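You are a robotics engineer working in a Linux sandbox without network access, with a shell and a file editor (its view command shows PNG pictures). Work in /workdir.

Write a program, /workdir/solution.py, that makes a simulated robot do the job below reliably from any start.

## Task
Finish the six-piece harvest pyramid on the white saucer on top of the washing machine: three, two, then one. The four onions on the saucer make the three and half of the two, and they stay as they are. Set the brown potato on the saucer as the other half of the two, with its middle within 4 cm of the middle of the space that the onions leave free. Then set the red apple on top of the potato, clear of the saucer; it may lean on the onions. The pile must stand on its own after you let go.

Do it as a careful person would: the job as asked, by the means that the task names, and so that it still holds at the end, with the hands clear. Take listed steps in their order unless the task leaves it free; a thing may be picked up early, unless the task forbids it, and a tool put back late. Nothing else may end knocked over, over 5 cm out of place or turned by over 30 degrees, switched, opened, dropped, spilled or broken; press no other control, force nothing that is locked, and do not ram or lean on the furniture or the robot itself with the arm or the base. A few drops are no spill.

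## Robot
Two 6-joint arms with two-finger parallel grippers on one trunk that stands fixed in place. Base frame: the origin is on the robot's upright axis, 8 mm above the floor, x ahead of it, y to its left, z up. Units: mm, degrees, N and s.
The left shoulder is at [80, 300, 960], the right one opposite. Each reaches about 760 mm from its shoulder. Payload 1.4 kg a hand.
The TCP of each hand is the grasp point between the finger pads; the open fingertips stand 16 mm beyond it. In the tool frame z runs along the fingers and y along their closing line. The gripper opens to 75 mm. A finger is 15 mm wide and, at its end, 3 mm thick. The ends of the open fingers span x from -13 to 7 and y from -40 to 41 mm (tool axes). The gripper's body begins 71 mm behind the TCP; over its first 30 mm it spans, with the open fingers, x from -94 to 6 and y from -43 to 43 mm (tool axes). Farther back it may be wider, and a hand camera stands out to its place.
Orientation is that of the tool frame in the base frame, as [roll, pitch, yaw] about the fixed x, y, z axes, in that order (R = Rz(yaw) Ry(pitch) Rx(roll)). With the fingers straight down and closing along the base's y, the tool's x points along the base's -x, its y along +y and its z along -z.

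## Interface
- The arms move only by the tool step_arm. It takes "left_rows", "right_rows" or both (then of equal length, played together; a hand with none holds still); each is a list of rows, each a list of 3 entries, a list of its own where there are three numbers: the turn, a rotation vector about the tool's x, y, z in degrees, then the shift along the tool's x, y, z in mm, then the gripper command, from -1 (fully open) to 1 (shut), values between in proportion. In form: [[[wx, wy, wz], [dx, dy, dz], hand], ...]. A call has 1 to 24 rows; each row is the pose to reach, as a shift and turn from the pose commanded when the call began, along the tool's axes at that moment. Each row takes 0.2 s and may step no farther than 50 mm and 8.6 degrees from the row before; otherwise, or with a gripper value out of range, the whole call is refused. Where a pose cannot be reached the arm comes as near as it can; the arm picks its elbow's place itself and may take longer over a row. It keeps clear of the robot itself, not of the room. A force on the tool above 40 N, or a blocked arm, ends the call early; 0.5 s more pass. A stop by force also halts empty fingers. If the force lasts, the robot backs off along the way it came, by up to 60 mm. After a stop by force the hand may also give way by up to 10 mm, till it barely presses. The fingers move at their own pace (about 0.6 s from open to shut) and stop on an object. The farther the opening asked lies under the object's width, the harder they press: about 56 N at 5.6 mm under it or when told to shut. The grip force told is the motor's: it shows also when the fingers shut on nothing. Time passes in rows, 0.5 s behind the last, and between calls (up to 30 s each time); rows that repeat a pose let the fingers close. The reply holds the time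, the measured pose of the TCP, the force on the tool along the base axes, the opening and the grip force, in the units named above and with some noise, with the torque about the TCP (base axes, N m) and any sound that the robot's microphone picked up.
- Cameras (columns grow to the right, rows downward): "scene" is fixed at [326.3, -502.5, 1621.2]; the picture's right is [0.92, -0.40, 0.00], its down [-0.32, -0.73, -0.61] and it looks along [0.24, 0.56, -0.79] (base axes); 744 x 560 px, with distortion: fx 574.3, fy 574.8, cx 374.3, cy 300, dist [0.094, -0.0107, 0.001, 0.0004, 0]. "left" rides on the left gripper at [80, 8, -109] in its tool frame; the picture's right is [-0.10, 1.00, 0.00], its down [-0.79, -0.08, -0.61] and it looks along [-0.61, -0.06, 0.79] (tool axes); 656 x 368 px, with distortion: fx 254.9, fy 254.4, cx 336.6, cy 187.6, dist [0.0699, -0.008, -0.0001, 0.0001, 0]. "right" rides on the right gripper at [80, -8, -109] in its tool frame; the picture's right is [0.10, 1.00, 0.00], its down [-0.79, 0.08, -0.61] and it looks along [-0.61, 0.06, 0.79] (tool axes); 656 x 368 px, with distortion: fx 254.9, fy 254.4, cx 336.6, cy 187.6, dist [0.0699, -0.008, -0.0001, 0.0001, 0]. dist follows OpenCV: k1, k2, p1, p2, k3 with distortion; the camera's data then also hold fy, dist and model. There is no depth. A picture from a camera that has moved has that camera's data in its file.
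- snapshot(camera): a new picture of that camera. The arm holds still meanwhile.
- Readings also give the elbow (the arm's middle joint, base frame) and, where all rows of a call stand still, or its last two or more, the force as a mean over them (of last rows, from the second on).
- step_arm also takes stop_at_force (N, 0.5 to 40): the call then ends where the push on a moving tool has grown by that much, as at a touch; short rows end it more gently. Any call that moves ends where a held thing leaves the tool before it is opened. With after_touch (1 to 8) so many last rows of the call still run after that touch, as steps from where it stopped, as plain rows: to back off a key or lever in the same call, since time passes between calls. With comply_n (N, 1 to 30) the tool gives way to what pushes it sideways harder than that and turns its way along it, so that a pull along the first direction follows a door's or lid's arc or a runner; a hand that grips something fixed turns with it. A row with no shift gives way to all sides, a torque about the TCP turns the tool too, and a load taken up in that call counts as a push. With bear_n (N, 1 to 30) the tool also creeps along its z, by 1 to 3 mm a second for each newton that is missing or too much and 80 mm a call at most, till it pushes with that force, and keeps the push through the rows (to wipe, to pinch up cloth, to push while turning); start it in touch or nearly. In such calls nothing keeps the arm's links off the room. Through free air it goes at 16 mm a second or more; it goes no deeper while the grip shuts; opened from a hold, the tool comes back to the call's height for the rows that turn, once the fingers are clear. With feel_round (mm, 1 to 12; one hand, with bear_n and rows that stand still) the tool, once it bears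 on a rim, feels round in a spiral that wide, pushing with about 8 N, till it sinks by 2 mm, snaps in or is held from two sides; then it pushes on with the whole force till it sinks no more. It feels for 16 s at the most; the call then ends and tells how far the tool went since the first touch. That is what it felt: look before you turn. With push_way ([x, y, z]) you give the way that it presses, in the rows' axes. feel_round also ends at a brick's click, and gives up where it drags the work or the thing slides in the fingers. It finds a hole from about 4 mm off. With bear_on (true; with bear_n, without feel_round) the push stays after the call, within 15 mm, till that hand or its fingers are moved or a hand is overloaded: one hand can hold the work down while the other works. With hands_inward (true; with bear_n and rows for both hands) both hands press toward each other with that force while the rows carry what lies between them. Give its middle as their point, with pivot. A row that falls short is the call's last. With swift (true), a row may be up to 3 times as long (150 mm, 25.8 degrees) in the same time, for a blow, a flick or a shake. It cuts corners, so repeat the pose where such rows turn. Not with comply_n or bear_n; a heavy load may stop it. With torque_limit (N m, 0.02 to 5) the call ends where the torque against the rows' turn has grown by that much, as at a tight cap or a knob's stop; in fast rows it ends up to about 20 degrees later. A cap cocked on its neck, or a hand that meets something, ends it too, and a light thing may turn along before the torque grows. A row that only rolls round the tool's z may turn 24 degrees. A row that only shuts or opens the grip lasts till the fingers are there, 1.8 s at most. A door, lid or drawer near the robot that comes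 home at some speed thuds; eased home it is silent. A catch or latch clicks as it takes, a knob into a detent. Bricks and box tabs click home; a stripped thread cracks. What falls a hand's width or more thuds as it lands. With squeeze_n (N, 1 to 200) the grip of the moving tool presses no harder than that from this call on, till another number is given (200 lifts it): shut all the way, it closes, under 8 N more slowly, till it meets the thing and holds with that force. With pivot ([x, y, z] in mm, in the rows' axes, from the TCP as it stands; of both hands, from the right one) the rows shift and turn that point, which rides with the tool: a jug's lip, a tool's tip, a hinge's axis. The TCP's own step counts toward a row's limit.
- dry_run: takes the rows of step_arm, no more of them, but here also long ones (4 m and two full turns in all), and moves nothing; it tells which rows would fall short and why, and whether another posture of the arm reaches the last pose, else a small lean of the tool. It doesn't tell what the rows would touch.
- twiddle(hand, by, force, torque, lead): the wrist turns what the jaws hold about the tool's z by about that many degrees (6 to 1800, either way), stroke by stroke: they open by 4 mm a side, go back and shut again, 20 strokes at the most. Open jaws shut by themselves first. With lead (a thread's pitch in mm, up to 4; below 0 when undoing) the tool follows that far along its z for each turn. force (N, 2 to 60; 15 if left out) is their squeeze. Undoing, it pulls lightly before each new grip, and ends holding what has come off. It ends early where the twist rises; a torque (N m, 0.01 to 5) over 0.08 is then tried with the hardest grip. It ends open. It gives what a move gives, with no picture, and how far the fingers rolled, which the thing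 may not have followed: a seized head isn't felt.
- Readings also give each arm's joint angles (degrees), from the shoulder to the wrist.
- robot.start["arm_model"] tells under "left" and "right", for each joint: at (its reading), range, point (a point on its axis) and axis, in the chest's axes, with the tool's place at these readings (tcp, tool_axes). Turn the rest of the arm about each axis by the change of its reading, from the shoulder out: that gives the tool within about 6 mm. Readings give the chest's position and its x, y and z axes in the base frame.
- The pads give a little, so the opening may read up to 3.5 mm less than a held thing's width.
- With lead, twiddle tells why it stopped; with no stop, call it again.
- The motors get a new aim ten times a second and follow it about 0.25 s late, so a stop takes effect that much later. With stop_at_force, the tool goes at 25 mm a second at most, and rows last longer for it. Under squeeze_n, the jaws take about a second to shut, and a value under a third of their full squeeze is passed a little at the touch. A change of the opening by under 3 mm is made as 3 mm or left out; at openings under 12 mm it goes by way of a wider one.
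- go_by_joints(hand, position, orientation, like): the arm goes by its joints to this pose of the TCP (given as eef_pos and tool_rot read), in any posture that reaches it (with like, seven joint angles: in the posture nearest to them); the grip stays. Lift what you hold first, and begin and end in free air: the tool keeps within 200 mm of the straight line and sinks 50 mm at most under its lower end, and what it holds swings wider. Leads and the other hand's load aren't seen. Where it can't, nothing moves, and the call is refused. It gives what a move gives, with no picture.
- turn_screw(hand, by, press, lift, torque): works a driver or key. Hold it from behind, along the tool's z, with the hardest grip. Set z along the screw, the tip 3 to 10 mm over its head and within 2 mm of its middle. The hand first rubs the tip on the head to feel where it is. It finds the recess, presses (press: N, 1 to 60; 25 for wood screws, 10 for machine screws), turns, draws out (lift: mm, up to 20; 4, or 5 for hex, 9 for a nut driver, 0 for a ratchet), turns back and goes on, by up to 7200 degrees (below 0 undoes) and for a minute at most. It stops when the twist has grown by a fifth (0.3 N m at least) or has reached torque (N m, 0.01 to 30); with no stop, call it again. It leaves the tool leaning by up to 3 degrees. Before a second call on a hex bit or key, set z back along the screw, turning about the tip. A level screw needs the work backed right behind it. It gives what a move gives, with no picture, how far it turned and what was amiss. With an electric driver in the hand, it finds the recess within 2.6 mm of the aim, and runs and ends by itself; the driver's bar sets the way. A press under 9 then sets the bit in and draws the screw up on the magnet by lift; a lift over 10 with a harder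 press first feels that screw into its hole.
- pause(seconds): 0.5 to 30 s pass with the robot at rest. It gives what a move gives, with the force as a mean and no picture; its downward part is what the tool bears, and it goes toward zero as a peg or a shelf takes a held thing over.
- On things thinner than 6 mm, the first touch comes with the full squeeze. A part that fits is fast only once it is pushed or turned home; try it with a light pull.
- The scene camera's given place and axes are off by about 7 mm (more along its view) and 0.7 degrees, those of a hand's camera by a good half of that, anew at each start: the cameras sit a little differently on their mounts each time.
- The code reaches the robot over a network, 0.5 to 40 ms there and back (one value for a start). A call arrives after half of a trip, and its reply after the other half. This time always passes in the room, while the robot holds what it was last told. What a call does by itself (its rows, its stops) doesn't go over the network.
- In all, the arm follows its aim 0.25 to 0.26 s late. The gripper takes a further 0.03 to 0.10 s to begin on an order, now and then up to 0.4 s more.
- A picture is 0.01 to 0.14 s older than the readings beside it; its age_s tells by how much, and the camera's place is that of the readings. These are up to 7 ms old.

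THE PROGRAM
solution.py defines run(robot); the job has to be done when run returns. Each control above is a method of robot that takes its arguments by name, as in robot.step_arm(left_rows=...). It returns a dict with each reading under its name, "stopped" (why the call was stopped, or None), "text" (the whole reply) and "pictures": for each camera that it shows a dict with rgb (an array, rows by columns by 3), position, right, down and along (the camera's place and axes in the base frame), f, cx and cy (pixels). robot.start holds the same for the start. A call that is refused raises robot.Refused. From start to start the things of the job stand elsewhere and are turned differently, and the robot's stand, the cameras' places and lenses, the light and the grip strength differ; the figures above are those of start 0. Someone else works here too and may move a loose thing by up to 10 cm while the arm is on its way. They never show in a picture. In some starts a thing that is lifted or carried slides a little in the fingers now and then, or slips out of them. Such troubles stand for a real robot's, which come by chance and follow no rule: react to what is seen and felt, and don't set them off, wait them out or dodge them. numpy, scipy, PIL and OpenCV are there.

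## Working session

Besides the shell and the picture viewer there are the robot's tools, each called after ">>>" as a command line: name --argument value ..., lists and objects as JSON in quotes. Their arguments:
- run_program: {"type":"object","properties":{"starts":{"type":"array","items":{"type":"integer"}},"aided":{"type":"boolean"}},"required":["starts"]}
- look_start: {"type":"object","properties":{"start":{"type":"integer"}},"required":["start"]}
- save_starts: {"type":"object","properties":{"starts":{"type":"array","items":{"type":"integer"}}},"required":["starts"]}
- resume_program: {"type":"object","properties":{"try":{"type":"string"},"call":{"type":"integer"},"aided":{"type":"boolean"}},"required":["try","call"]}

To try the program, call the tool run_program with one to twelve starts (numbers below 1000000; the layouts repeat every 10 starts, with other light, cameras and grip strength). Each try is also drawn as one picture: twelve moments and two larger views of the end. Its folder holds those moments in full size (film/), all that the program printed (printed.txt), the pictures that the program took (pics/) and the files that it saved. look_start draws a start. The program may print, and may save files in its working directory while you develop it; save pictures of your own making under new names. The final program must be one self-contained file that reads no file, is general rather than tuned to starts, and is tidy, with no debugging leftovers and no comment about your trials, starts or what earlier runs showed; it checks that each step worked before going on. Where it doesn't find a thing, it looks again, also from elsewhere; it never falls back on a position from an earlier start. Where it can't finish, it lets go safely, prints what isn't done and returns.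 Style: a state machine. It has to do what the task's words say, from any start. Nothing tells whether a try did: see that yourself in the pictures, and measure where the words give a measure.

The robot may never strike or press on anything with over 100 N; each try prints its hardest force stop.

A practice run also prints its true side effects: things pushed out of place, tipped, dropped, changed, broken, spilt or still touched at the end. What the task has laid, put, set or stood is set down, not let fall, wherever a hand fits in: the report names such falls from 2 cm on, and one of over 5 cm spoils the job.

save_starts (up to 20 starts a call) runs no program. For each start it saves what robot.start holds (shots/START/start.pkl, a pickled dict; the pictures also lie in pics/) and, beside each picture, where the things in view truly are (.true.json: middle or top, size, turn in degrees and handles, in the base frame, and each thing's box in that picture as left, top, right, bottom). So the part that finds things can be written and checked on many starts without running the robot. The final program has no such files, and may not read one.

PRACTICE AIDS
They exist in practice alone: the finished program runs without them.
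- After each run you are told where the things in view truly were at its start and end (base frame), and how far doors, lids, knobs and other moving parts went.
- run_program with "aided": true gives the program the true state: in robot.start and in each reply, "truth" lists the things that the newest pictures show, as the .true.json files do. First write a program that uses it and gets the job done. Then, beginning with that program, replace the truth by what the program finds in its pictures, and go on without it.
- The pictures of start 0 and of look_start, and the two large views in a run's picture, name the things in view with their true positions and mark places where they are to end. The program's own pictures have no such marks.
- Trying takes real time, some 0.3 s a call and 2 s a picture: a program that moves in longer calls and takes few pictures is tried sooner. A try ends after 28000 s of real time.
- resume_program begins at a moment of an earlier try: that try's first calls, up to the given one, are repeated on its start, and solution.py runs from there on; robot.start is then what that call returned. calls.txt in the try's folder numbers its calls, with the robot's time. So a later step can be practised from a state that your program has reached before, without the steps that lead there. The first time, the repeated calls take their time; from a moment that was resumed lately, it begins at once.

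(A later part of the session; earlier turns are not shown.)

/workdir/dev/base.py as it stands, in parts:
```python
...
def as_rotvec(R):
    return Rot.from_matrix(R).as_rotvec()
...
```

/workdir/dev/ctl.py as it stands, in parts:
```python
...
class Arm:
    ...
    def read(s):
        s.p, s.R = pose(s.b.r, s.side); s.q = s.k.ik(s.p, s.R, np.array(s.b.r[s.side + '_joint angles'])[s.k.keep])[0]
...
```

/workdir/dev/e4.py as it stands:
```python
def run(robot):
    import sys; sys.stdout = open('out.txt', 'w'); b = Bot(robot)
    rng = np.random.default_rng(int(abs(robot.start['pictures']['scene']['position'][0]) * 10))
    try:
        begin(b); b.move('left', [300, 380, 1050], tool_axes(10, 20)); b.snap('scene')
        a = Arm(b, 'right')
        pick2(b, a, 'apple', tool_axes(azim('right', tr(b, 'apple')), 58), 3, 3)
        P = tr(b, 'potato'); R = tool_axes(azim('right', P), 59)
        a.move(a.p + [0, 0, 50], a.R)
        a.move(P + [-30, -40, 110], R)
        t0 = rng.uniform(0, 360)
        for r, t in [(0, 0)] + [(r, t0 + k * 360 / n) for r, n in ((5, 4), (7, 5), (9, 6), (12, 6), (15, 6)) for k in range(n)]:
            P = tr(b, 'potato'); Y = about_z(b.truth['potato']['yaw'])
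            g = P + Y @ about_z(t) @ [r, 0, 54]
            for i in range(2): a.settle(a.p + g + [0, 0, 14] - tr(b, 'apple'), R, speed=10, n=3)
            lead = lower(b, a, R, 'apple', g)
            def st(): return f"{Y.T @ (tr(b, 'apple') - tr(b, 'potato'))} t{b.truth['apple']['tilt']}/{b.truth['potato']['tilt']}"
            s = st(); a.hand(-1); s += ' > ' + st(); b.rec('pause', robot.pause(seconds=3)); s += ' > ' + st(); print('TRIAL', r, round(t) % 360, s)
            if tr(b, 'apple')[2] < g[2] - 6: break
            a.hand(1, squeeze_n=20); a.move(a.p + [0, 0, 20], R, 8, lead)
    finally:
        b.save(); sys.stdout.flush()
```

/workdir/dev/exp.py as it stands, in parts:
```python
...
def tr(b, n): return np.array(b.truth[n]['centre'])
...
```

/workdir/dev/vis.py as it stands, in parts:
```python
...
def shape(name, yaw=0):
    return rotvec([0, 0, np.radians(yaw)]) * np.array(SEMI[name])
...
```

View /workdir/pics/a.png

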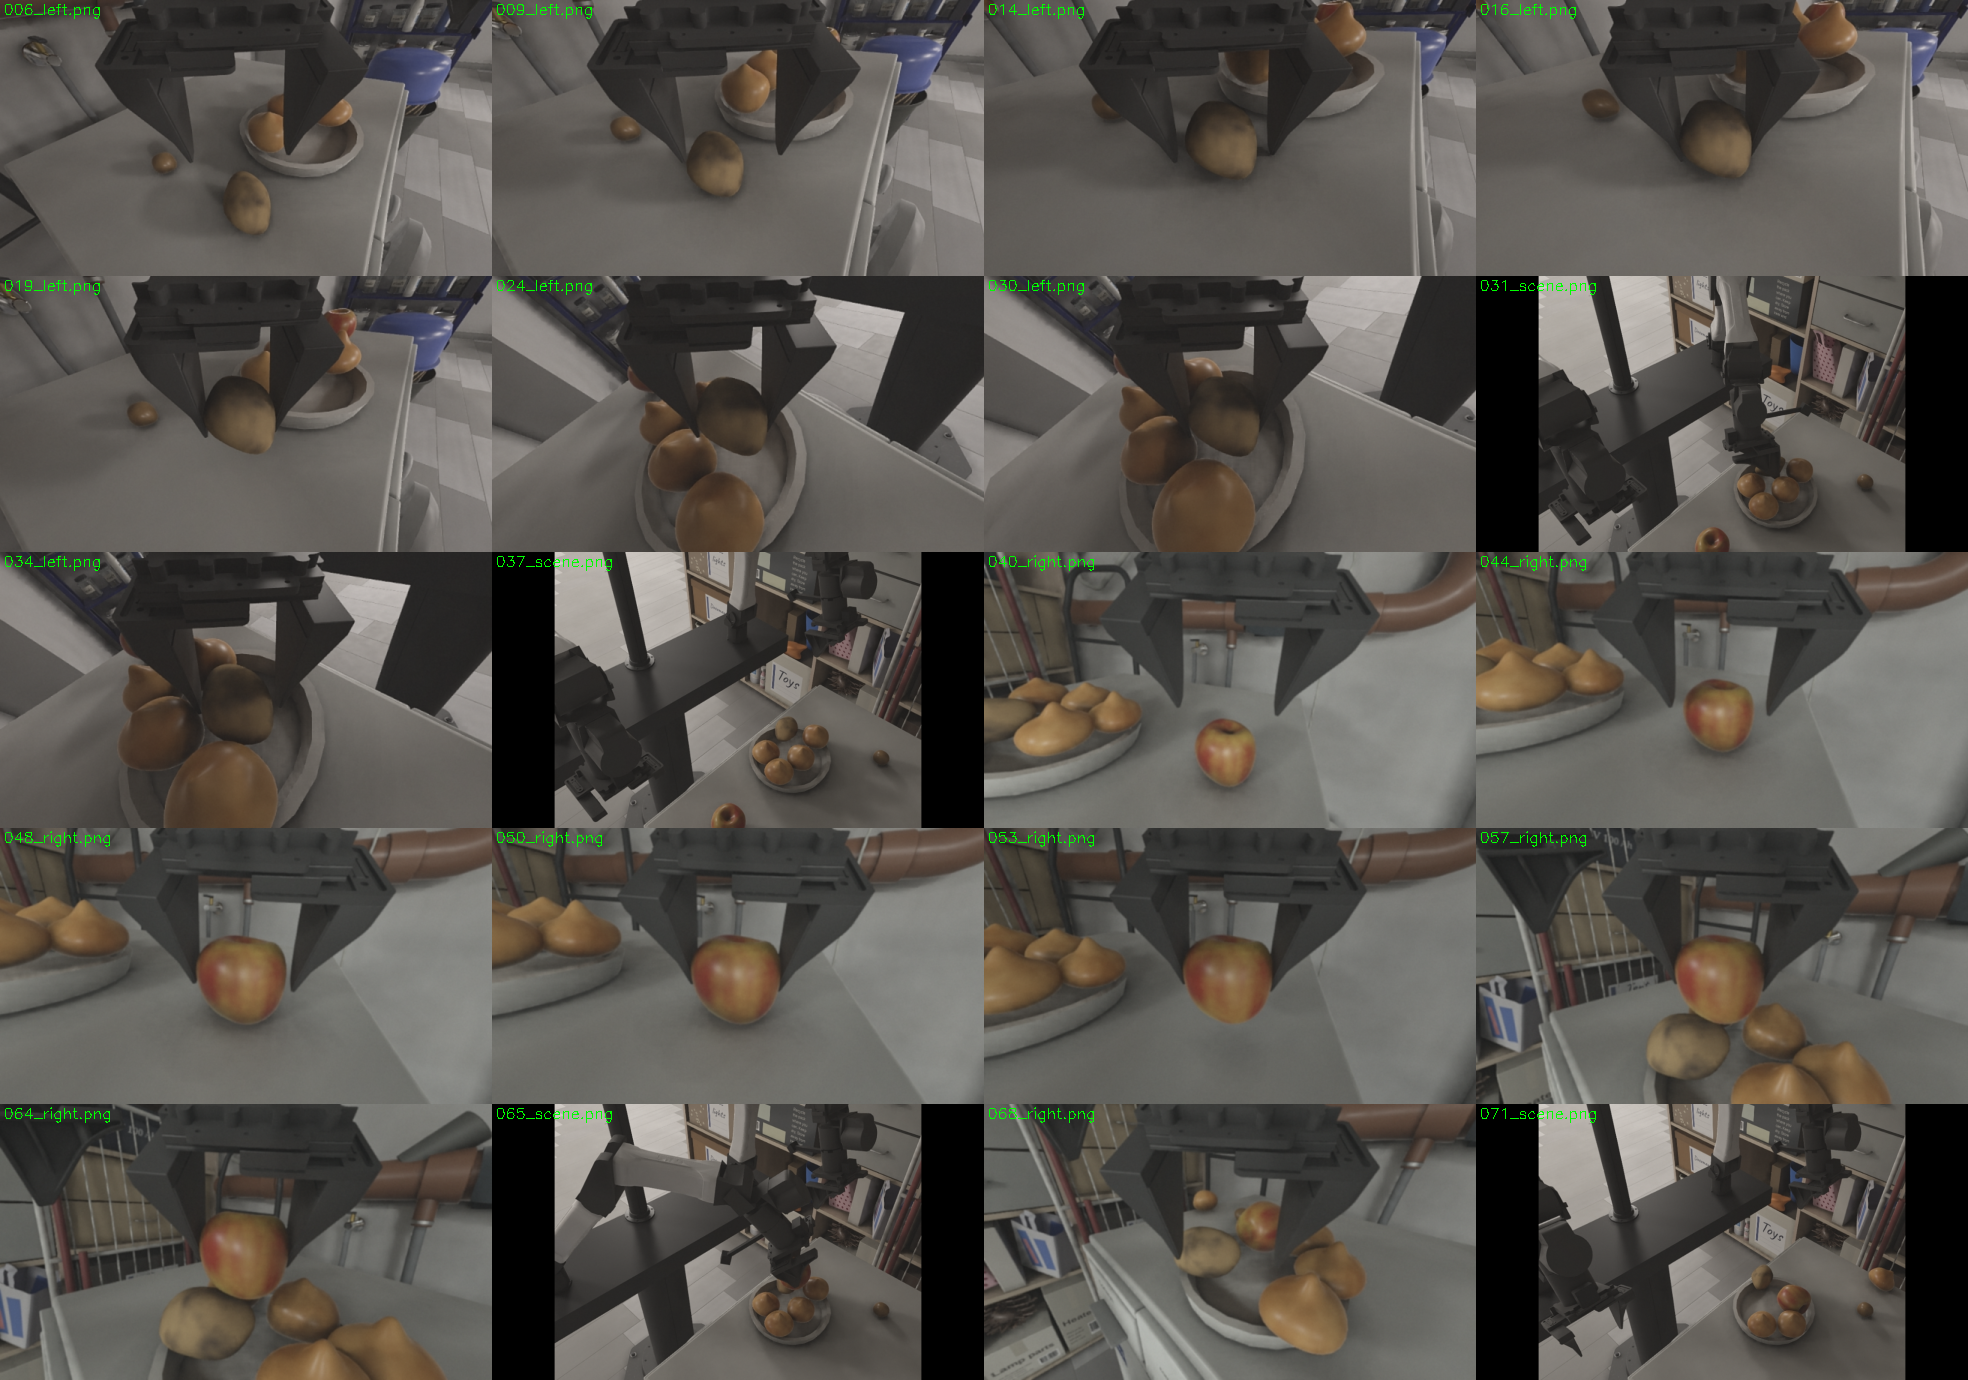

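```bash
cd /workdir && cat > src/1_geometry.py <<'E'
"""Finish the harvest pyramid: the potato beside the onions, then the apple on the potato.

The job is a state machine (class Job). Things are ellipsoids, fitted to their outlines in
the pictures. All cameras are tied to one map by the things they see, so that their own
errors and those of the arms drop out. Units are mm, degrees and N.
"""
from collections import Counter, namedtuple

import cv2
import numpy as np
from scipy.ndimage import map_coordinates
from scipy.optimize import least_squares
from scipy.spatial.transform import Rotation

# ---------------------------------------------------------------------------- geometry

UP = np.array([0.0, 0.0, 1.0])


def length(vectors):
    return np.linalg.norm(vectors, axis=-1)


def unit(vectors):
    return vectors / length(vectors)[..., None]


def rotation(vector):
    return cv2.Rodrigues(np.radians(vector))[0]


def rotation_vector(matrix):
    return np.degrees(Rotation.from_matrix(matrix).as_rotvec())


def heading(azimuth):
    return rotation(azimuth * UP)[:, 0]


def azimuth_of(vector):
    return np.degrees(np.arctan2(vector[1], vector[0]))


def line_angle(first, second):
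    """The turn from the second to the first of two undirected lines."""
    return (first - second + 90) % 180 - 90


def tool_axes(azimuth, tilt):
    """Fingers raised by tilt from straight down toward azimuth, their closing line level."""
    return rotation(azimuth * UP) @ rotation([0.0, -tilt, 0.0]) @ np.diag([-1.0, 1.0, -1.0])


def lattice(half, step):
    """Shifts that fill a box of these half sizes."""
    ticks = [np.arange(-(h // step), h // step + 1) * step for h in half]
    return np.array(np.meshgrid(*ticks), float).reshape(3, -1).T


# ---------------------------------------------------------------------------- the things

# semi: half axes of the outline; rest: height of the middle over the support;
# red: how much a red skin speaks for the kind.
Kind = namedtuple("Kind", "name semi rest red")
POTATO = Kind("potato", (36.0, 26.0, 23.0), 23.0, -1.0)
APPLE = Kind("apple", (33.5, 33.5, 32.5), 31.0, 1.0)
ONION = Kind("onion", (29.0, 29.0, 24.0), 23.0, 0.0)
NUT = Kind("nut", (17.0, 17.0, 15.5), 15.5, 0.0)

WASHER_HEIGHT = 850.0  # the standard size, as a first guess for the cameras to correct
SAUCER_RADIUS = 92.0
SAUCER_HEIGHT = 28.0
# From the saucer's middle: the row of three, the fourth onion, and the potato's place, which
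# lies a little outward in the free space to leave room for the fingers.
ONION_PATTERN = np.array([[17.5, 61, 0], [22, 0, 0], [17.5, -61, 0], [-33.5, -34.5, 0]])
POTATO_PLACE = np.array([-48.0, 38.0, 0.0])


class Thing(namedtuple("Thing", "kind at yaw")):
    @property
    def matrix(self):
        """Maps the unit sphere onto the thing's surface, about its middle."""
        return rotation(self.yaw * UP) * self.kind.semi

    def shifted(self, shift):
        return self._replace(at=self.at + shift)


def middle_of(group):
    return np.mean([thing.at for thing in group], axis=0)


def moved(group, shift, turn=0.0):
    """The group, shifted and turned about its middle as one body."""
    middle, spin = middle_of(group), rotation(turn * UP)
    return [Thing(t.kind, middle + shift + spin @ (t.at - middle), t.yaw + turn) for t in group]


E
cat > src/2_vision.py <<'E'
# ---------------------------------------------------------------------------- pictures

Fit = namedtuple("Fit", "shift turn covariance share")


def pixels(image, places):
    return map_coordinates(image, [places[..., 1], places[..., 0]], order=1, cval=0.0)


class View:
    """One picture. The produce is told from the grey washer by its warm colour."""

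    def __init__(self, picture, wobble):
        self.eye = np.array(picture["position"], float)
        self.axes = np.array([picture["right"], picture["down"], picture["along"]], float).T
        self.focal = np.array([picture["f"], picture.get("fy", picture["f"])])
        self.centre = np.array([picture["cx"], picture["cy"]])
        self.distortion = np.array(picture.get("dist", np.zeros(5)), float)
        self.wobble = np.radians(wobble)  # how far the axes may be off

        rgb = cv2.GaussianBlur(np.asarray(picture["rgb"], np.float32), (0, 0), 0.8) + 3
        tints = (rgb / rgb.mean(2, keepdims=True))[::4, ::4].reshape(-1, 3)
        white = np.median(tints, axis=0)
        for _ in range(3):
            nearest = np.argsort(length(tints - white))[:len(tints) // 3]
            white = np.median(tints[nearest], axis=0)
        red, green, blue = np.moveaxis(rgb / white, 2, 0)
        self.grey = (red + green + blue) / 3
        self.warmth = (red - blue) / self.grey
        self.produce = np.clip((self.warmth - 0.1) / 0.14, 0, 1)
        hue = (green - blue) / np.maximum(red - blue, 1)
        self.redness = self.produce * np.clip((0.4 - hue) / 0.15, 0, 1)
        self.visible = np.ones(self.grey.shape, np.float32)

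    def project(self, points):
        local = (points - self.eye) @ self.axes
        plane = np.clip(local[..., :2] / np.maximum(local[..., 2:], 1), -1.8, 1.8)
        r2 = (plane ** 2).sum(-1, keepdims=True)
        bend = 1 + r2 * (self.distortion[0] + r2 * self.distortion[1])
        return plane * bend * self.focal + self.centre

    def rays(self, places):
        bent = ((places - self.centre) / self.focal).reshape(-1, 1, 2)
        plane = cv2.undistortPoints(bent, np.eye(3), self.distortion)[:, 0]
        return unit(np.c_[plane, np.ones(len(plane))] @ self.axes.T)

    def hide(self, corners):
        """Disregard what lies behind the convex body with these corners."""
        hull = cv2.convexHull(np.int32(self.project(corners).round()))
        cv2.fillConvexPoly(self.visible, hull, 0)

    def outline(self, thing, count=48, scale=1.0):
        """Pixels round the thing; its middle may be an array of many places."""
        matrix = thing.matrix
        eye = (self.eye - thing.at)[..., None, :] @ np.linalg.inv(matrix).T
        far = length(eye)[..., None]
        across = unit(np.cross(eye, [0.9, 0.1, -0.4]))
        angles = np.linspace(0, 2 * np.pi, count, endpoint=False)[:, None]
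        ring = across * np.cos(angles) + np.cross(eye / far, across) * np.sin(angles)
        ring = eye / far ** 2 + scale * np.sqrt(np.maximum(1 - far ** -2, 1e-4)) * ring
        return self.project(thing.at[..., None, :] + ring @ matrix.T)

    def clear_of(self, others):
        mask = self.visible.copy()
        for thing in others:
            cv2.fillPoly(mask, [np.int32(self.outline(thing, scale=1.08).round())], 0)
        return mask

    def scores(self, group, shifts, others=()):
        """For each shift, how well the group fits there: warm inside, and plain around."""
        clear = self.clear_of(others)
        plain = (1 - 2 * self.produce) * clear + 0.4 * (1 - clear)
        total = np.zeros(len(shifts))
        for thing in group:
            skin = (2 * self.produce - 1 + thing.kind.red * self.redness) * clear
            for image, scale in ((skin, 0.45), (skin, 0.85), (plain, 1.2)):
                total += pixels(image, self.outline(thing.shifted(shifts), 12, scale)).mean(1)
        return total / (3 * len(group))

    def warm_at(self, group, shifts):
        """For each shift, how many of the group's middles fall on produce."""
        return sum(pixels(self.produce, self.project(thing.at + shifts)) for thing in group)

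    def edges(self, thing, others, reach):
        """Pixels near the thing's outline at which its warm colour ends."""
        line = self.outline(thing)
        spokes = line - line.mean(0)
        normals = unit((np.roll(line, -1, 0) - np.roll(line, 1, 0))[:, ::-1] * [1, -1] + 1e-9)
        normals *= np.sign((spokes * normals).sum())
        span, width = max(2, round(reach * length(spokes).mean())) + 2.5, 5
        steps = np.arange(-span, span + 0.1, 0.5)
        profiles = pixels(self.warmth, line[:, None] + normals[:, None] * steps[:, None])
        sums = np.cumsum(profiles, axis=1) / width
        inner = sums[:, width:-width] - sums[:, :-2 * width]
        outer = sums[:, 2 * width:] - sums[:, width:-width]
        drops = np.where((outer < 0.25) & (inner > 0.15), inner - outer, 0)
        best = drops.argmax(1)
        found = line + normals * (steps[width:-width][best] + 0.25)[:, None]
        clear = self.clear_of(others)
        good = (drops.max(1) > 0.12) & (best > 0) & (best < drops.shape[1] - 1)
        good &= pixels(clear, line) * pixels(clear, found + 3 * normals) > 0.99
        return found[good]

    def misses(self, thing, rays):
        """How far these rays pass outside the thing."""
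        inverse = np.linalg.inv(thing.matrix)
        passing = length(np.cross(unit(rays @ inverse.T), inverse @ (thing.at - self.eye)))
        return (passing - 1) * np.mean(thing.kind.semi)

    def fit(self, group, others, doubt, turn_doubt=10.0):
        """Find the group within about twice the doubt of its place. None if it isn't there."""
        doubt = np.ones(3) * doubt
        shifts = lattice(2 * doubt, max(3.0, doubt.max() / 3))
        scores = self.scores(group, shifts, others)
        best = np.argmax(scores - 0.01 * length(shifts / doubt) ** 2)
        if scores[best] < 0.25:
            return None
        # The unknowns: shift, turn, and how much blur and odd shape swell the outline.
        pixel = length(middle_of(group) - self.eye) / self.focal[0]
        spread = np.r_[doubt, turn_doubt, 0.5 + 0.5 * pixel]
        unknowns = np.r_[shifts[best], 0.0, 0.0]

        def errors(x, rays):
            trial = moved(group, x[:3], x[3])
            return np.concatenate([self.misses(trial[i], rays[i]) - x[4] for i in rays])

        def weighted(x, rays):
            off = errors(x, rays) / 1.5
            return np.r_[off / (1 + off ** 2) ** 0.35, x / spread]

        for reach in (0.35, 0.25, 0.15):
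            trial = moved(group, unknowns[:3], unknowns[3])
            edges = [self.edges(thing, [*others, *trial[:i], *trial[i + 1:]], reach)
                     for i, thing in enumerate(trial)]
            if sum(map(len, edges)) < 10:
                return None
            rays = {i: self.rays(found) for i, found in enumerate(edges) if len(found)}
            result = least_squares(weighted, unknowns, args=(rays,), method="lm", ftol=1e-4)
            unknowns = result.x
        share = np.sum(np.abs(errors(unknowns, rays)) < 3) / (48 * len(group))
        covariance = np.linalg.inv(result.jac.T @ result.jac)[:3, :3]
        return Fit(unknowns[:3], unknowns[3], covariance, share)


E
cat > dev/t1.py <<'E'
import pickle,json,time,sys
exec(open('src/1_geometry.py').read()+open('src/2_vision.py').read())
np.set_printoptions(precision=1,suppress=True,linewidth=200)
for s in range(20):
    st=pickle.load(open(f'shots/{s}/start.pkl','rb')); T=json.load(open(f'shots/{s}/pics/000_scene.true.json'))['things']
    v=View(st['pictures']['scene'],0.7); t0=time.time()
    on=np.array([t['centre'] for t in T if t['name']=='onion']).mean(0)-[0,0,4]
    shifts=lattice((350,400,0),8)+[650,0,WASHER_HEIGHT+51]; best=(-1,)
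    for side in (1,-1):
        for yaw in range(0,360,10):
            g=[Thing(ONION,rotation(yaw*UP)@(p*[1,side,1]),0.) for p in ONION_PATTERN]
            c=shifts[v.warm_at(g,shifts)>3.5]
            if len(c):
                sc=v.scores(g,c)
                if sc.max()>best[0]: best=(sc.max(),side,yaw,moved(g,c[sc.argmax()]))
    f=v.fit(best[3],[],(15,15,7)); pile=moved(best[3],f.shift,f.turn); e=middle_of(pile)-on
    out=f"{s} {best[0]:.2f} {best[1]} yaw {line_angle(best[2]+f.turn,[t for t in T if t['name']=='onion'][0]['yaw']):.1f} e {e} {f.share:.2f} |"
    top=middle_of(pile)[2]-51; others=list(pile)
    for k,n in ((APPLE,'apple'),(POTATO,'potato'),(NUT,'walnut')):
        shifts=lattice((350,420,0),6)+np.r_[middle_of(pile)[:2],top+k.rest]; b=(-1,)
        for yaw in (range(0,180,20) if k is POTATO else [0]):
            g=[Thing(k,np.zeros(3),yaw)]; c=shifts[v.warm_at(g,shifts)>.5]; sc=v.scores(g,c,others)
            if sc.max()>b[0]: b=(sc.max(),moved(g,c[sc.argmax()]))
        f=v.fit(b[1],others,(10,10,1),30); tr=[t for t in T if t['name']==n]
        if f is None or not tr: out+=' none |'; continue
        th=moved(b[1],f.shift,f.turn)[0]; others.append(th)
        out+=f" {b[0]:.2f} {(th.at-tr[0]['centre']-e)[:2]} {f.share:.2f}"+(f" y {line_angle(th.yaw,tr[0]['yaw']):.0f}" if k is POTATO else '')+' |'
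    print(out,f'{time.time()-t0:.1f}s')
E
python3 dev/t1.py
```

```text
0 0.66 1 yaw -0.9 e [-17.2  -4.7  23.4] 0.58 | 1.34 [1.5 7.7] 0.94 | 0.99 [ 4.4 -0.1] 0.98 y 6 | 0.81 [-2.   0.3] 1.00 | 0.6s
1 0.66 1 yaw -1.5 e [  8.7 -48.2   6.9] 0.52 | 1.34 [-6.2 29.1] 0.92 | 0.89 [-4.  19.3] 0.73 y -1 | none | 0.7s
2 0.66 1 yaw -0.7 e [-6.5 -3.9 10.5] 0.59 | 1.19 [2.5 4.6] 0.98 | 0.99 [-1.6  1.1] 0.96 y -10 | 0.94 [-1.3 -0. ] 1.00 | 0.9s
3 0.68 1 yaw 0.7 e [  8.1 -14.3   9. ] 0.67 | 0.87 [-3.6  9.2] 0.60 | 0.86 [-0.  -1.8] 0.79 y -18 | 0.81 [-2.4 -2.3] 0.81 | 0.6s
4 0.76 1 yaw 0.9 e [ 11.3 -22.4  21.2] 0.59 | 0.96 [-2.4 12.5] 0.62 | 0.98 [-0.8 -4.5] 0.90 y 9 | 0.83 [-6.1 -1.2] 0.90 | 0.7s
5 0.70 1 yaw -0.7 e [-9.4 -0.7  1.3] 0.59 | 1.43 [  9.1 -11.9] 0.94 | 0.52 [-1.8 -0.8] 0.48 y -17 | 0.81 [-2.2 -1.9] 0.69 | 0.8s
6 0.68 1 yaw 0.3 e [  7.9 -17.3  21.3] 0.63 | 1.03 [1.  9.3] 0.67 | 0.90 [-1.8 -3. ] 0.73 y 12 | 0.74 [-4.  -1.5] 0.75 | 0.7s
7 0.65 1 yaw 0.6 e [ 13.6 -15.4   0.9] 0.56 | 1.36 [  7.5 -13.2] 0.85 | 1.00 [-0.6  4.6] 0.81 y -5 | 0.89 [1.5 1.1] 0.98 | 0.9s
8 0.66 1 yaw 0.2 e [  8.9 -27.2  13.8] 0.56 | 1.17 [-0.7 13.7] 0.77 | 0.98 [-2.4 -4.6] 0.83 y 11 | none | 0.6s
9 0.73 1 yaw 1.1 e [-10.7  -7.3  -8.1] 0.63 | 1.23 [-4.  -6.1] 1.00 | 0.93 [-2.8  3.5] 0.85 y -1 | none | 0.7s
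10 0.74 1 yaw 1.2 e [-10.1  -5.4 -12.9] 0.65 | 1.32 [ 1.4 -5.5] 1.00 | 0.99 [-5.8  0.7] 1.00 y -8 | none | 0.8s
11 0.74 1 yaw 0.3 e [  0.6 -25.3  14.4] 0.68 | 1.35 [-5.  28.9] 0.85 | 0.96 [-4.9 14.6] 0.83 y -16 | 0.86 [-10.3  14.2] 0.92 | 0.6s
12 0.66 1 yaw -0.8 e [ 7.   2.7 -4. ] 0.60 | 1.33 [ 5.1 -7.4] 1.00 | 0.94 [ 1.6 -0.5] 0.88 y 5 | 0.83 [ 3.9 -2. ] 0.96 | 0.6s
13 0.69 1 yaw 0.9 e [-8.9  3.7 -2.2] 0.56 | 1.50 [-6.9 -5.4] 0.71 | 0.93 [-1.3  2.3] 0.83 y -4 | none | 0.6s
14 0.67 1 yaw 0.7 e [-6.9  6.9 -8.9] 0.59 | 1.42 [ 2.7 -0.7] 0.94 | 0.98 [-1.2 -5.8] 1.00 y -6 | 0.82 [-2.8 -3.9] 0.33 | 0.5s
15 0.73 1 yaw -2.2 e [-13.    2.4   4.2] 0.63 | 1.36 [ 4.5 -3.3] 0.98 | 0.79 [ 5.4 -4.2] 0.77 y -3 | 0.86 [ 1.1 -3.2] 0.69 | 0.7s
16 0.62 1 yaw 1.3 e [ 0.7 -2.3 -6.5] 0.51 | 1.35 [ 0.  -6.9] 0.98 | 0.99 [-0.3 -0.6] 1.00 y -9 | 0.71 [-0.4 -2.6] 0.31 | 0.7s
17 0.60 1 yaw 2.6 e [  4.8 -10.7  -6.4] 0.47 | 1.23 [  2.1 -12.3] 0.75 | 1.00 [-0.1  4. ] 0.94 y 12 | 0.78 [ 1.5 -0.1] 0.50 | 0.7s
18 0.70 1 yaw -1.1 e [4.9 4.4 3.5] 0.64 | 1.44 [ 5.2 -4.7] 1.00 | 0.95 [ 2.3 -3. ] 1.00 y 11 | none | 0.7s
19 0.73 1 yaw 1.3 e [ 5.8  3.  -6.9] 0.61 | 1.15 [-2.2 -4.4] 1.00 | 0.96 [-3.2  3.6] 0.96 y 1 | none | 0.7s
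```

```bash
cd /workdir && cat > dev/t2.py <<'E'
import pickle,json,time,sys
exec(open('src/1_geometry.py').read()+open('src/2_vision.py').read())
def load(run,n):
    d=json.load(open(f'runs/{run}/pics/{n}.json')); d=d.get('camera',d) if 'position' not in d else d; d['rgb']=cv2.imread(f'runs/{run}/pics/{n}.png')[...,::-1]; return d
ims=[]
for run,n,px,ang in (('004_start3','053_right',(243,150),.27),('004_start3','040_right',(241,200),.17),('004_start3','044_right',(243,163),.2),('004_start3','048_right',(88,108),.17),('004_start3','068_right',(319,208),.2),('004_start3','057_right',(298,203),.17),('004_start3','057_right',(212,218),.2),('004_start3','009_left',(223,163),.2)):
    d=load(run,n); v=View(d,1); p=np.array([655-px[0]*4/3,367-px[1]*4/3])
    z=v.rays(p)[0]; x=unit(np.cross(z,UP)); y=np.cross(z,x); g=np.linspace(-1.3,1.3,390)*ang
    P=v.eye+100*(z+g[None,:,None]*x+g[:,None,None]*y); u=v.project(P).astype(np.float32)
    im=cv2.remap(np.ascontiguousarray(d['rgb'][...,::-1]),u[...,0],u[...,1],cv2.INTER_CUBIC); im=cv2.convertScaleAbs(im,alpha=1.4)
    cv2.putText(im,f'{np.degrees(np.arcsin(-z[2]))+3.5:.0f}',(5,20),0,.6,(0,255,0)); ims.append(im)
cv2.imwrite('pics/a.png',np.vstack([np.hstack(ims[:4]),np.hstack(ims[4:])]))
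E
python3 dev/t2.py
```

```text
(no output)
```

View /workdir/pics/a.png

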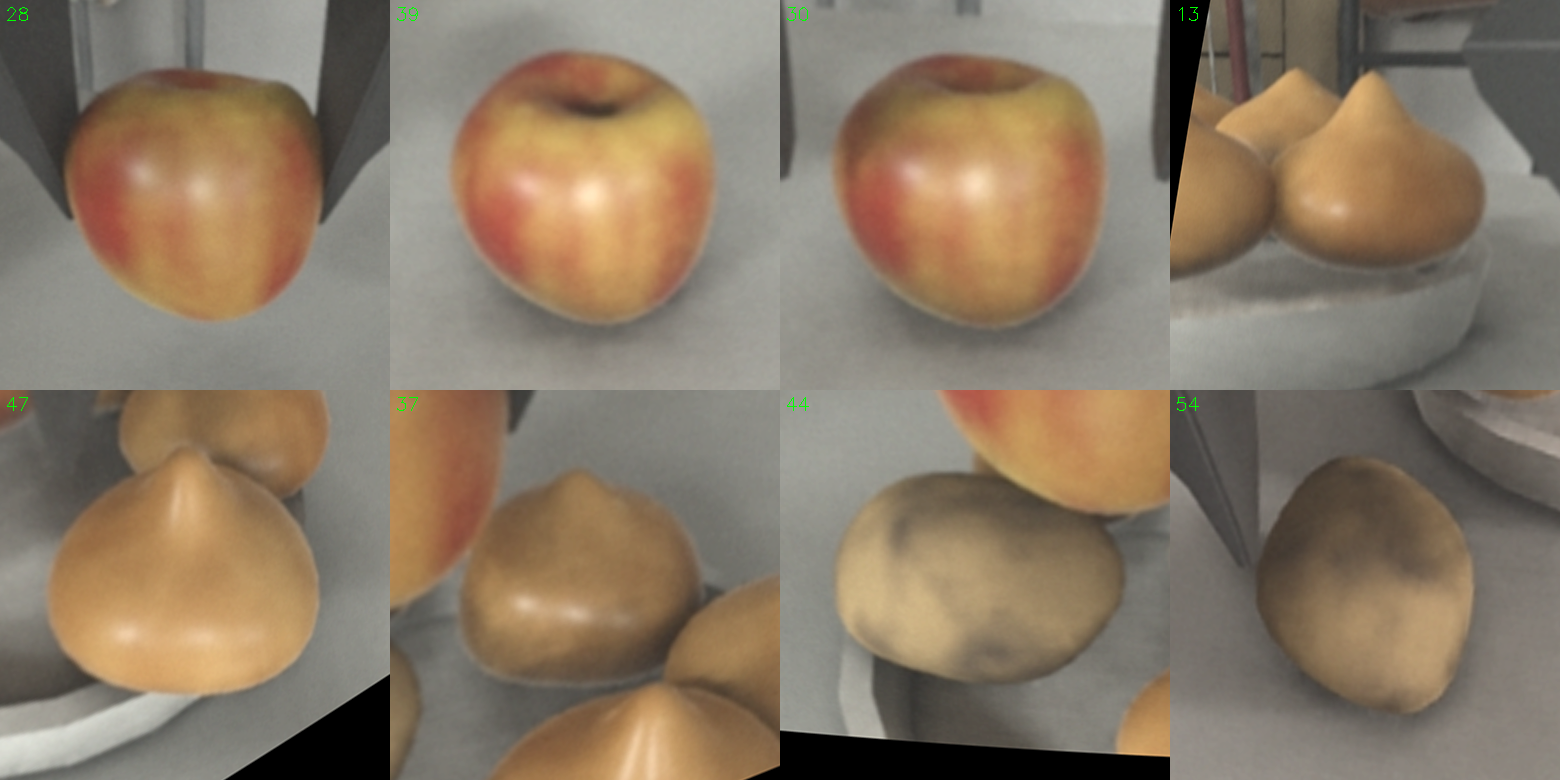

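```bash
cd /workdir && python3 - <<'E'
import re
s=open('src/1_geometry.py').read()
a=s.index('# semi: half axes'); b=s.index('WASHER_HEIGHT')
s=s[:a]+'''# half: half the length, width and height; profile: the girth at the heights of LEVELS;
# red: how much a red skin speaks for the kind.
Kind = namedtuple("Kind", "name half profile red")
LEVELS = np.array([-1.0, -0.85, -0.6, -0.3, 0.0, 0.3, 0.6, 0.85, 1.0])
OVAL = (0.15, 0.55, 0.81, 0.96, 1.0, 0.96, 0.81, 0.55, 0.15)
POTATO = Kind("potato", (36.0, 26.0, 23.0), OVAL, -1.0)
APPLE = Kind("apple", (33.5, 33.5, 31.0), (0.24, 0.5, 0.71, 0.86, 0.96, 1.0, 0.94, 0.76, 0.48), 1.0)
ONION = Kind("onion", (29.0, 29.0, 26.0), (0.41, 0.72, 0.92, 1.0, 0.92, 0.68, 0.38, 0.15, 0.02), 0.0)
NUT = Kind("nut", (17.0, 17.0, 15.5), OVAL, 0.0)

'''+s[b:]
a=s.index('class Thing'); b=s.index('    def shifted')
s=s[:a]+'''class Thing(namedtuple("Thing", "kind at yaw")):
    def extent(self, directions):
        """How far the thing reaches from its middle along each direction."""
        local = directions @ rotation(self.yaw * UP) * self.kind.half
        return np.max(length(local[:, :2])[:, None] * self.kind.profile
                      + local[:, 2:] * LEVELS, axis=1)

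'''+s[b:]
s=s.replace("Things are ellipsoids, fitted to their outlines in\nthe pictures.","Things are simple round models, fitted to their\noutlines in the pictures.")
open('src/1_geometry.py','w').write(s)
s=open('src/2_vision.py').read()
a=s.index('    def rays('); b=s.index('    def hide(')
s=s[:a]+s[b:]
a=s.index('    def outline('); b=s.index('    def clear_of(')
s=s[:a]+'''    def outline(self, thing, count=48, scale=1.0):
        """Pixels round the thing; its middle may be an array of many places."""
        angles = np.linspace(0, 2 * np.pi, count, endpoint=False)[:, None]

        def spokes(sight):
            side = unit(np.cross(sight, UP) + 1e-9)
            return side * np.cos(angles) + np.cross(side, unit(sight)) * np.sin(angles)

        sights = (thing.at - self.eye)[..., None, :]
        sight = sights.reshape(-1, 3).mean(0)
        extents = thing.extent(spokes(sight) - sight * np.mean(thing.kind.half) / (sight @ sight))
        radii = np.min(extents / np.maximum(np.cos(angles - angles.T), 1e-3), axis=1)
        return self.project(self.eye + sights + scale * radii[:, None] * spokes(sights))

'''+s[b:]
a=s.index('    def misses('); b=s.index('    def fit(')
s=s[:a]+s[b:]
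s=s.replace('''        """Pixels near the thing's outline at which its warm colour ends."""''','''        """Where the warm colour ends near the outline: spoke numbers, pixels and normals."""''')
s=s.replace("        return found[good]\n","        return np.flatnonzero(good), found[good], normals[good]\n")
a=s.index('        def errors(x, rays)')
s=s[:a]+'''        def errors(x, edges):
            return np.concatenate([
                pixel * ((found - self.outline(thing)[spokes]) * normals).sum(1) - x[4]
                for thing, (spokes, found, normals) in zip(moved(group, x[:3], x[3]), edges)])

        def weighted(x, edges):
            off = errors(x, edges) / 2
            return np.r_[0.5 * off / (1 + off ** 2) ** 0.35, x / spread]

        for reach in (0.35, 0.25, 0.18):
            trial = moved(group, unknowns[:3], unknowns[3])
            edges = [self.edges(thing, [*others, *trial[:i], *trial[i + 1:]], reach)
                     for i, thing in enumerate(trial)]
            if len(errors(unknowns, edges)) < 10:
                return None
            result = least_squares(weighted, unknowns, args=(edges,), ftol=1e-4)
            unknowns = result.x
        share = np.sum(np.abs(errors(unknowns, edges)) < 3) / (48 * len(group))
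        covariance = np.linalg.inv(result.jac.T @ result.jac)[:3, :3]
        return Fit(unknowns[:3], unknowns[3], covariance, share)


'''
open('src/2_vision.py','w').write(s)
s=open('dev/t1.py').read()
s=s.replace("on=np.array([t['centre'] for t in T if t['name']=='onion']).mean(0)-[0,0,4]","S=[t for t in T if t['name']=='pot saucer'][0]; on=S['centre']+rotation(S['yaw']*UP)@ONION_PATTERN.mean(0)+[0,0,40]").replace('+51]','+54]').replace('-51;','-54;').replace('k.rest','k.half[2]')
open('dev/t1.py','w').write(s)
E
python3 dev/t1.py
```

```text
0 0.65 1 yaw -0.8 e [-10.4   5.3  15.3] 0.52 | 1.40 [-3.9 -1.8] 0.98 | 1.00 [-0.4 -2.3] 1.00 y 3 | 0.87 [-3.7 -2.1] 1.00 | 1.1s
1 0.63 1 yaw -1.4 e [  2.3 -21.4   3.5] 0.51 | 1.39 [-0.  -0.9] 0.94 | 0.85 [ 1.6 -1.6] 0.81 y -5 | none | 0.9s
2 0.63 1 yaw -0.1 e [-0.8  5.1  0.8] 0.56 | 1.23 [-2.7 -4.5] 1.00 | 0.99 [-3.7  0.6] 0.98 y -7 | 0.96 [-2.2 -1.2] 1.00 | 1.2s
3 0.68 1 yaw 0.6 e [ 2.3 -6.2  0.4] 0.62 | 0.88 [2.3 1. ] 0.58 | 0.97 [ 2.1 -3.1] 0.81 y -18 | 0.88 [ 1.5 -3.2] 0.81 | 0.8s
4 0.66 1 yaw 1.3 e [  5.5 -11.9  14.3] 0.60 | 0.84 [-171.4  617. ] 0.17 | 0.97 [ 0.9 -6.5] 0.88 y 8 | 0.90 [-2.8 -3.3] 0.88 | 0.7s
5 0.71 1 yaw -1.2 e [-6.  -6.3 -0.1] 0.55 | 1.44 [ 3.1 -1.4] 1.00 | 0.60 [14.4 -2.8] 0.23 y -45 | 0.89 [-4.9  3.8] 0.71 | 1.0s
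6 0.65 1 yaw 0.5 e [ 2.3 -7.3 14.7] 0.56 | 0.96 [6.2 0.2] 0.62 | 0.91 [ 1.8 -3.6] 0.71 y 12 | 0.84 [ 0.7 -2.9] 0.75 | 0.7s
7 0.61 1 yaw -0.1 e [ 15.7 -23.4  -1.2] 0.44 | 1.36 [ 4.6 -0.8] 0.85 | 0.93 [-1.9 10.8] 0.83 y -14 | 0.82 [0.9 7. ] 0.98 | 1.1s
8 0.68 1 yaw 0.5 e [  7.  -18.    9.8] 0.55 | 1.10 [2.7 2. ] 0.73 | 0.95 [-1.6 -8. ] 0.75 y 11 | none | 0.7s
9 0.70 1 yaw 1.1 e [-11.6  -7.9  -4.7] 0.65 | 1.25 [4.3 0.8] 1.00 | 0.89 [1.3 3.9] 0.79 y 1 | none | 0.8s
10 0.74 1 yaw 1.2 e [-10.1  -5.3  -7.7] 0.69 | 1.29 [6.  2.1] 1.00 | 0.94 [-2.4  1.1] 1.00 y -5 | none | 0.6s
11 0.68 1 yaw 0.5 e [-7.3 -2.7 12.6] 0.70 | 1.29 [5.8 3.3] 0.85 | 0.95 [ 1.9 -5.9] 0.83 y -16 | 0.82 [-2.5 -6.8] 0.92 | 0.7s
12 0.66 1 yaw -0.9 e [ 7.   1.8 -0.6] 0.57 | 1.34 [-0.4  1.6] 1.00 | 0.90 [0.4 1.3] 0.79 y 0 | 0.82 [ 1.9 -0.1] 0.88 | 0.8s
13 0.71 1 yaw 0.6 e [-6.   4.6  5.6] 0.59 | 1.48 [1.8 2.8] 0.67 | 0.88 [4.  1.8] 0.71 y 4 | none | 0.7s
14 0.69 1 yaw 0.7 e [-5.6 11.6  3.4] 0.59 | 1.46 [2.1 8.6] 1.00 | 0.99 [-0.5 -6.9] 1.00 y -6 | 0.80 [-3.9 -5.3] 0.77 | 0.7s
15 0.70 1 yaw -2.4 e [-11.1   0.7   6.1] 0.62 | 1.38 [-2.   4.6] 1.00 | 0.82 [ 0.9 -0.3] 0.65 y -10 | 0.79 [-1.6 -2.5] 0.69 | 0.8s
16 0.66 1 yaw 1.0 e [ 1.2 -1.1 -0. ] 0.56 | 1.36 [8.1 4.3] 0.90 | 1.00 [2.8 1.1] 0.94 y -7 | 0.72 [2.1 0.7] 0.75 | 0.7s
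17 0.64 1 yaw 2.3 e [  1.8 -16.6  -6.9] 0.49 | 1.26 [6.4 0.3] 0.69 | 0.95 [2.8 9.4] 0.90 y 13 | 0.73 [4.5 5.4] 0.79 | 0.9s
18 0.63 1 yaw -1.2 e [8.2 2.5 4.2] 0.62 | 1.44 [-1.6  2.7] 1.00 | 1.00 [-1.4 -1.1] 1.00 y 9 | none | 0.8s
19 0.73 1 yaw 1.5 e [ 6.3  3.1 -1.9] 0.64 | 1.25 [5.7 2.8] 1.00 | 0.94 [1.1 3.9] 0.90 y 1 | none | 0.8s
```

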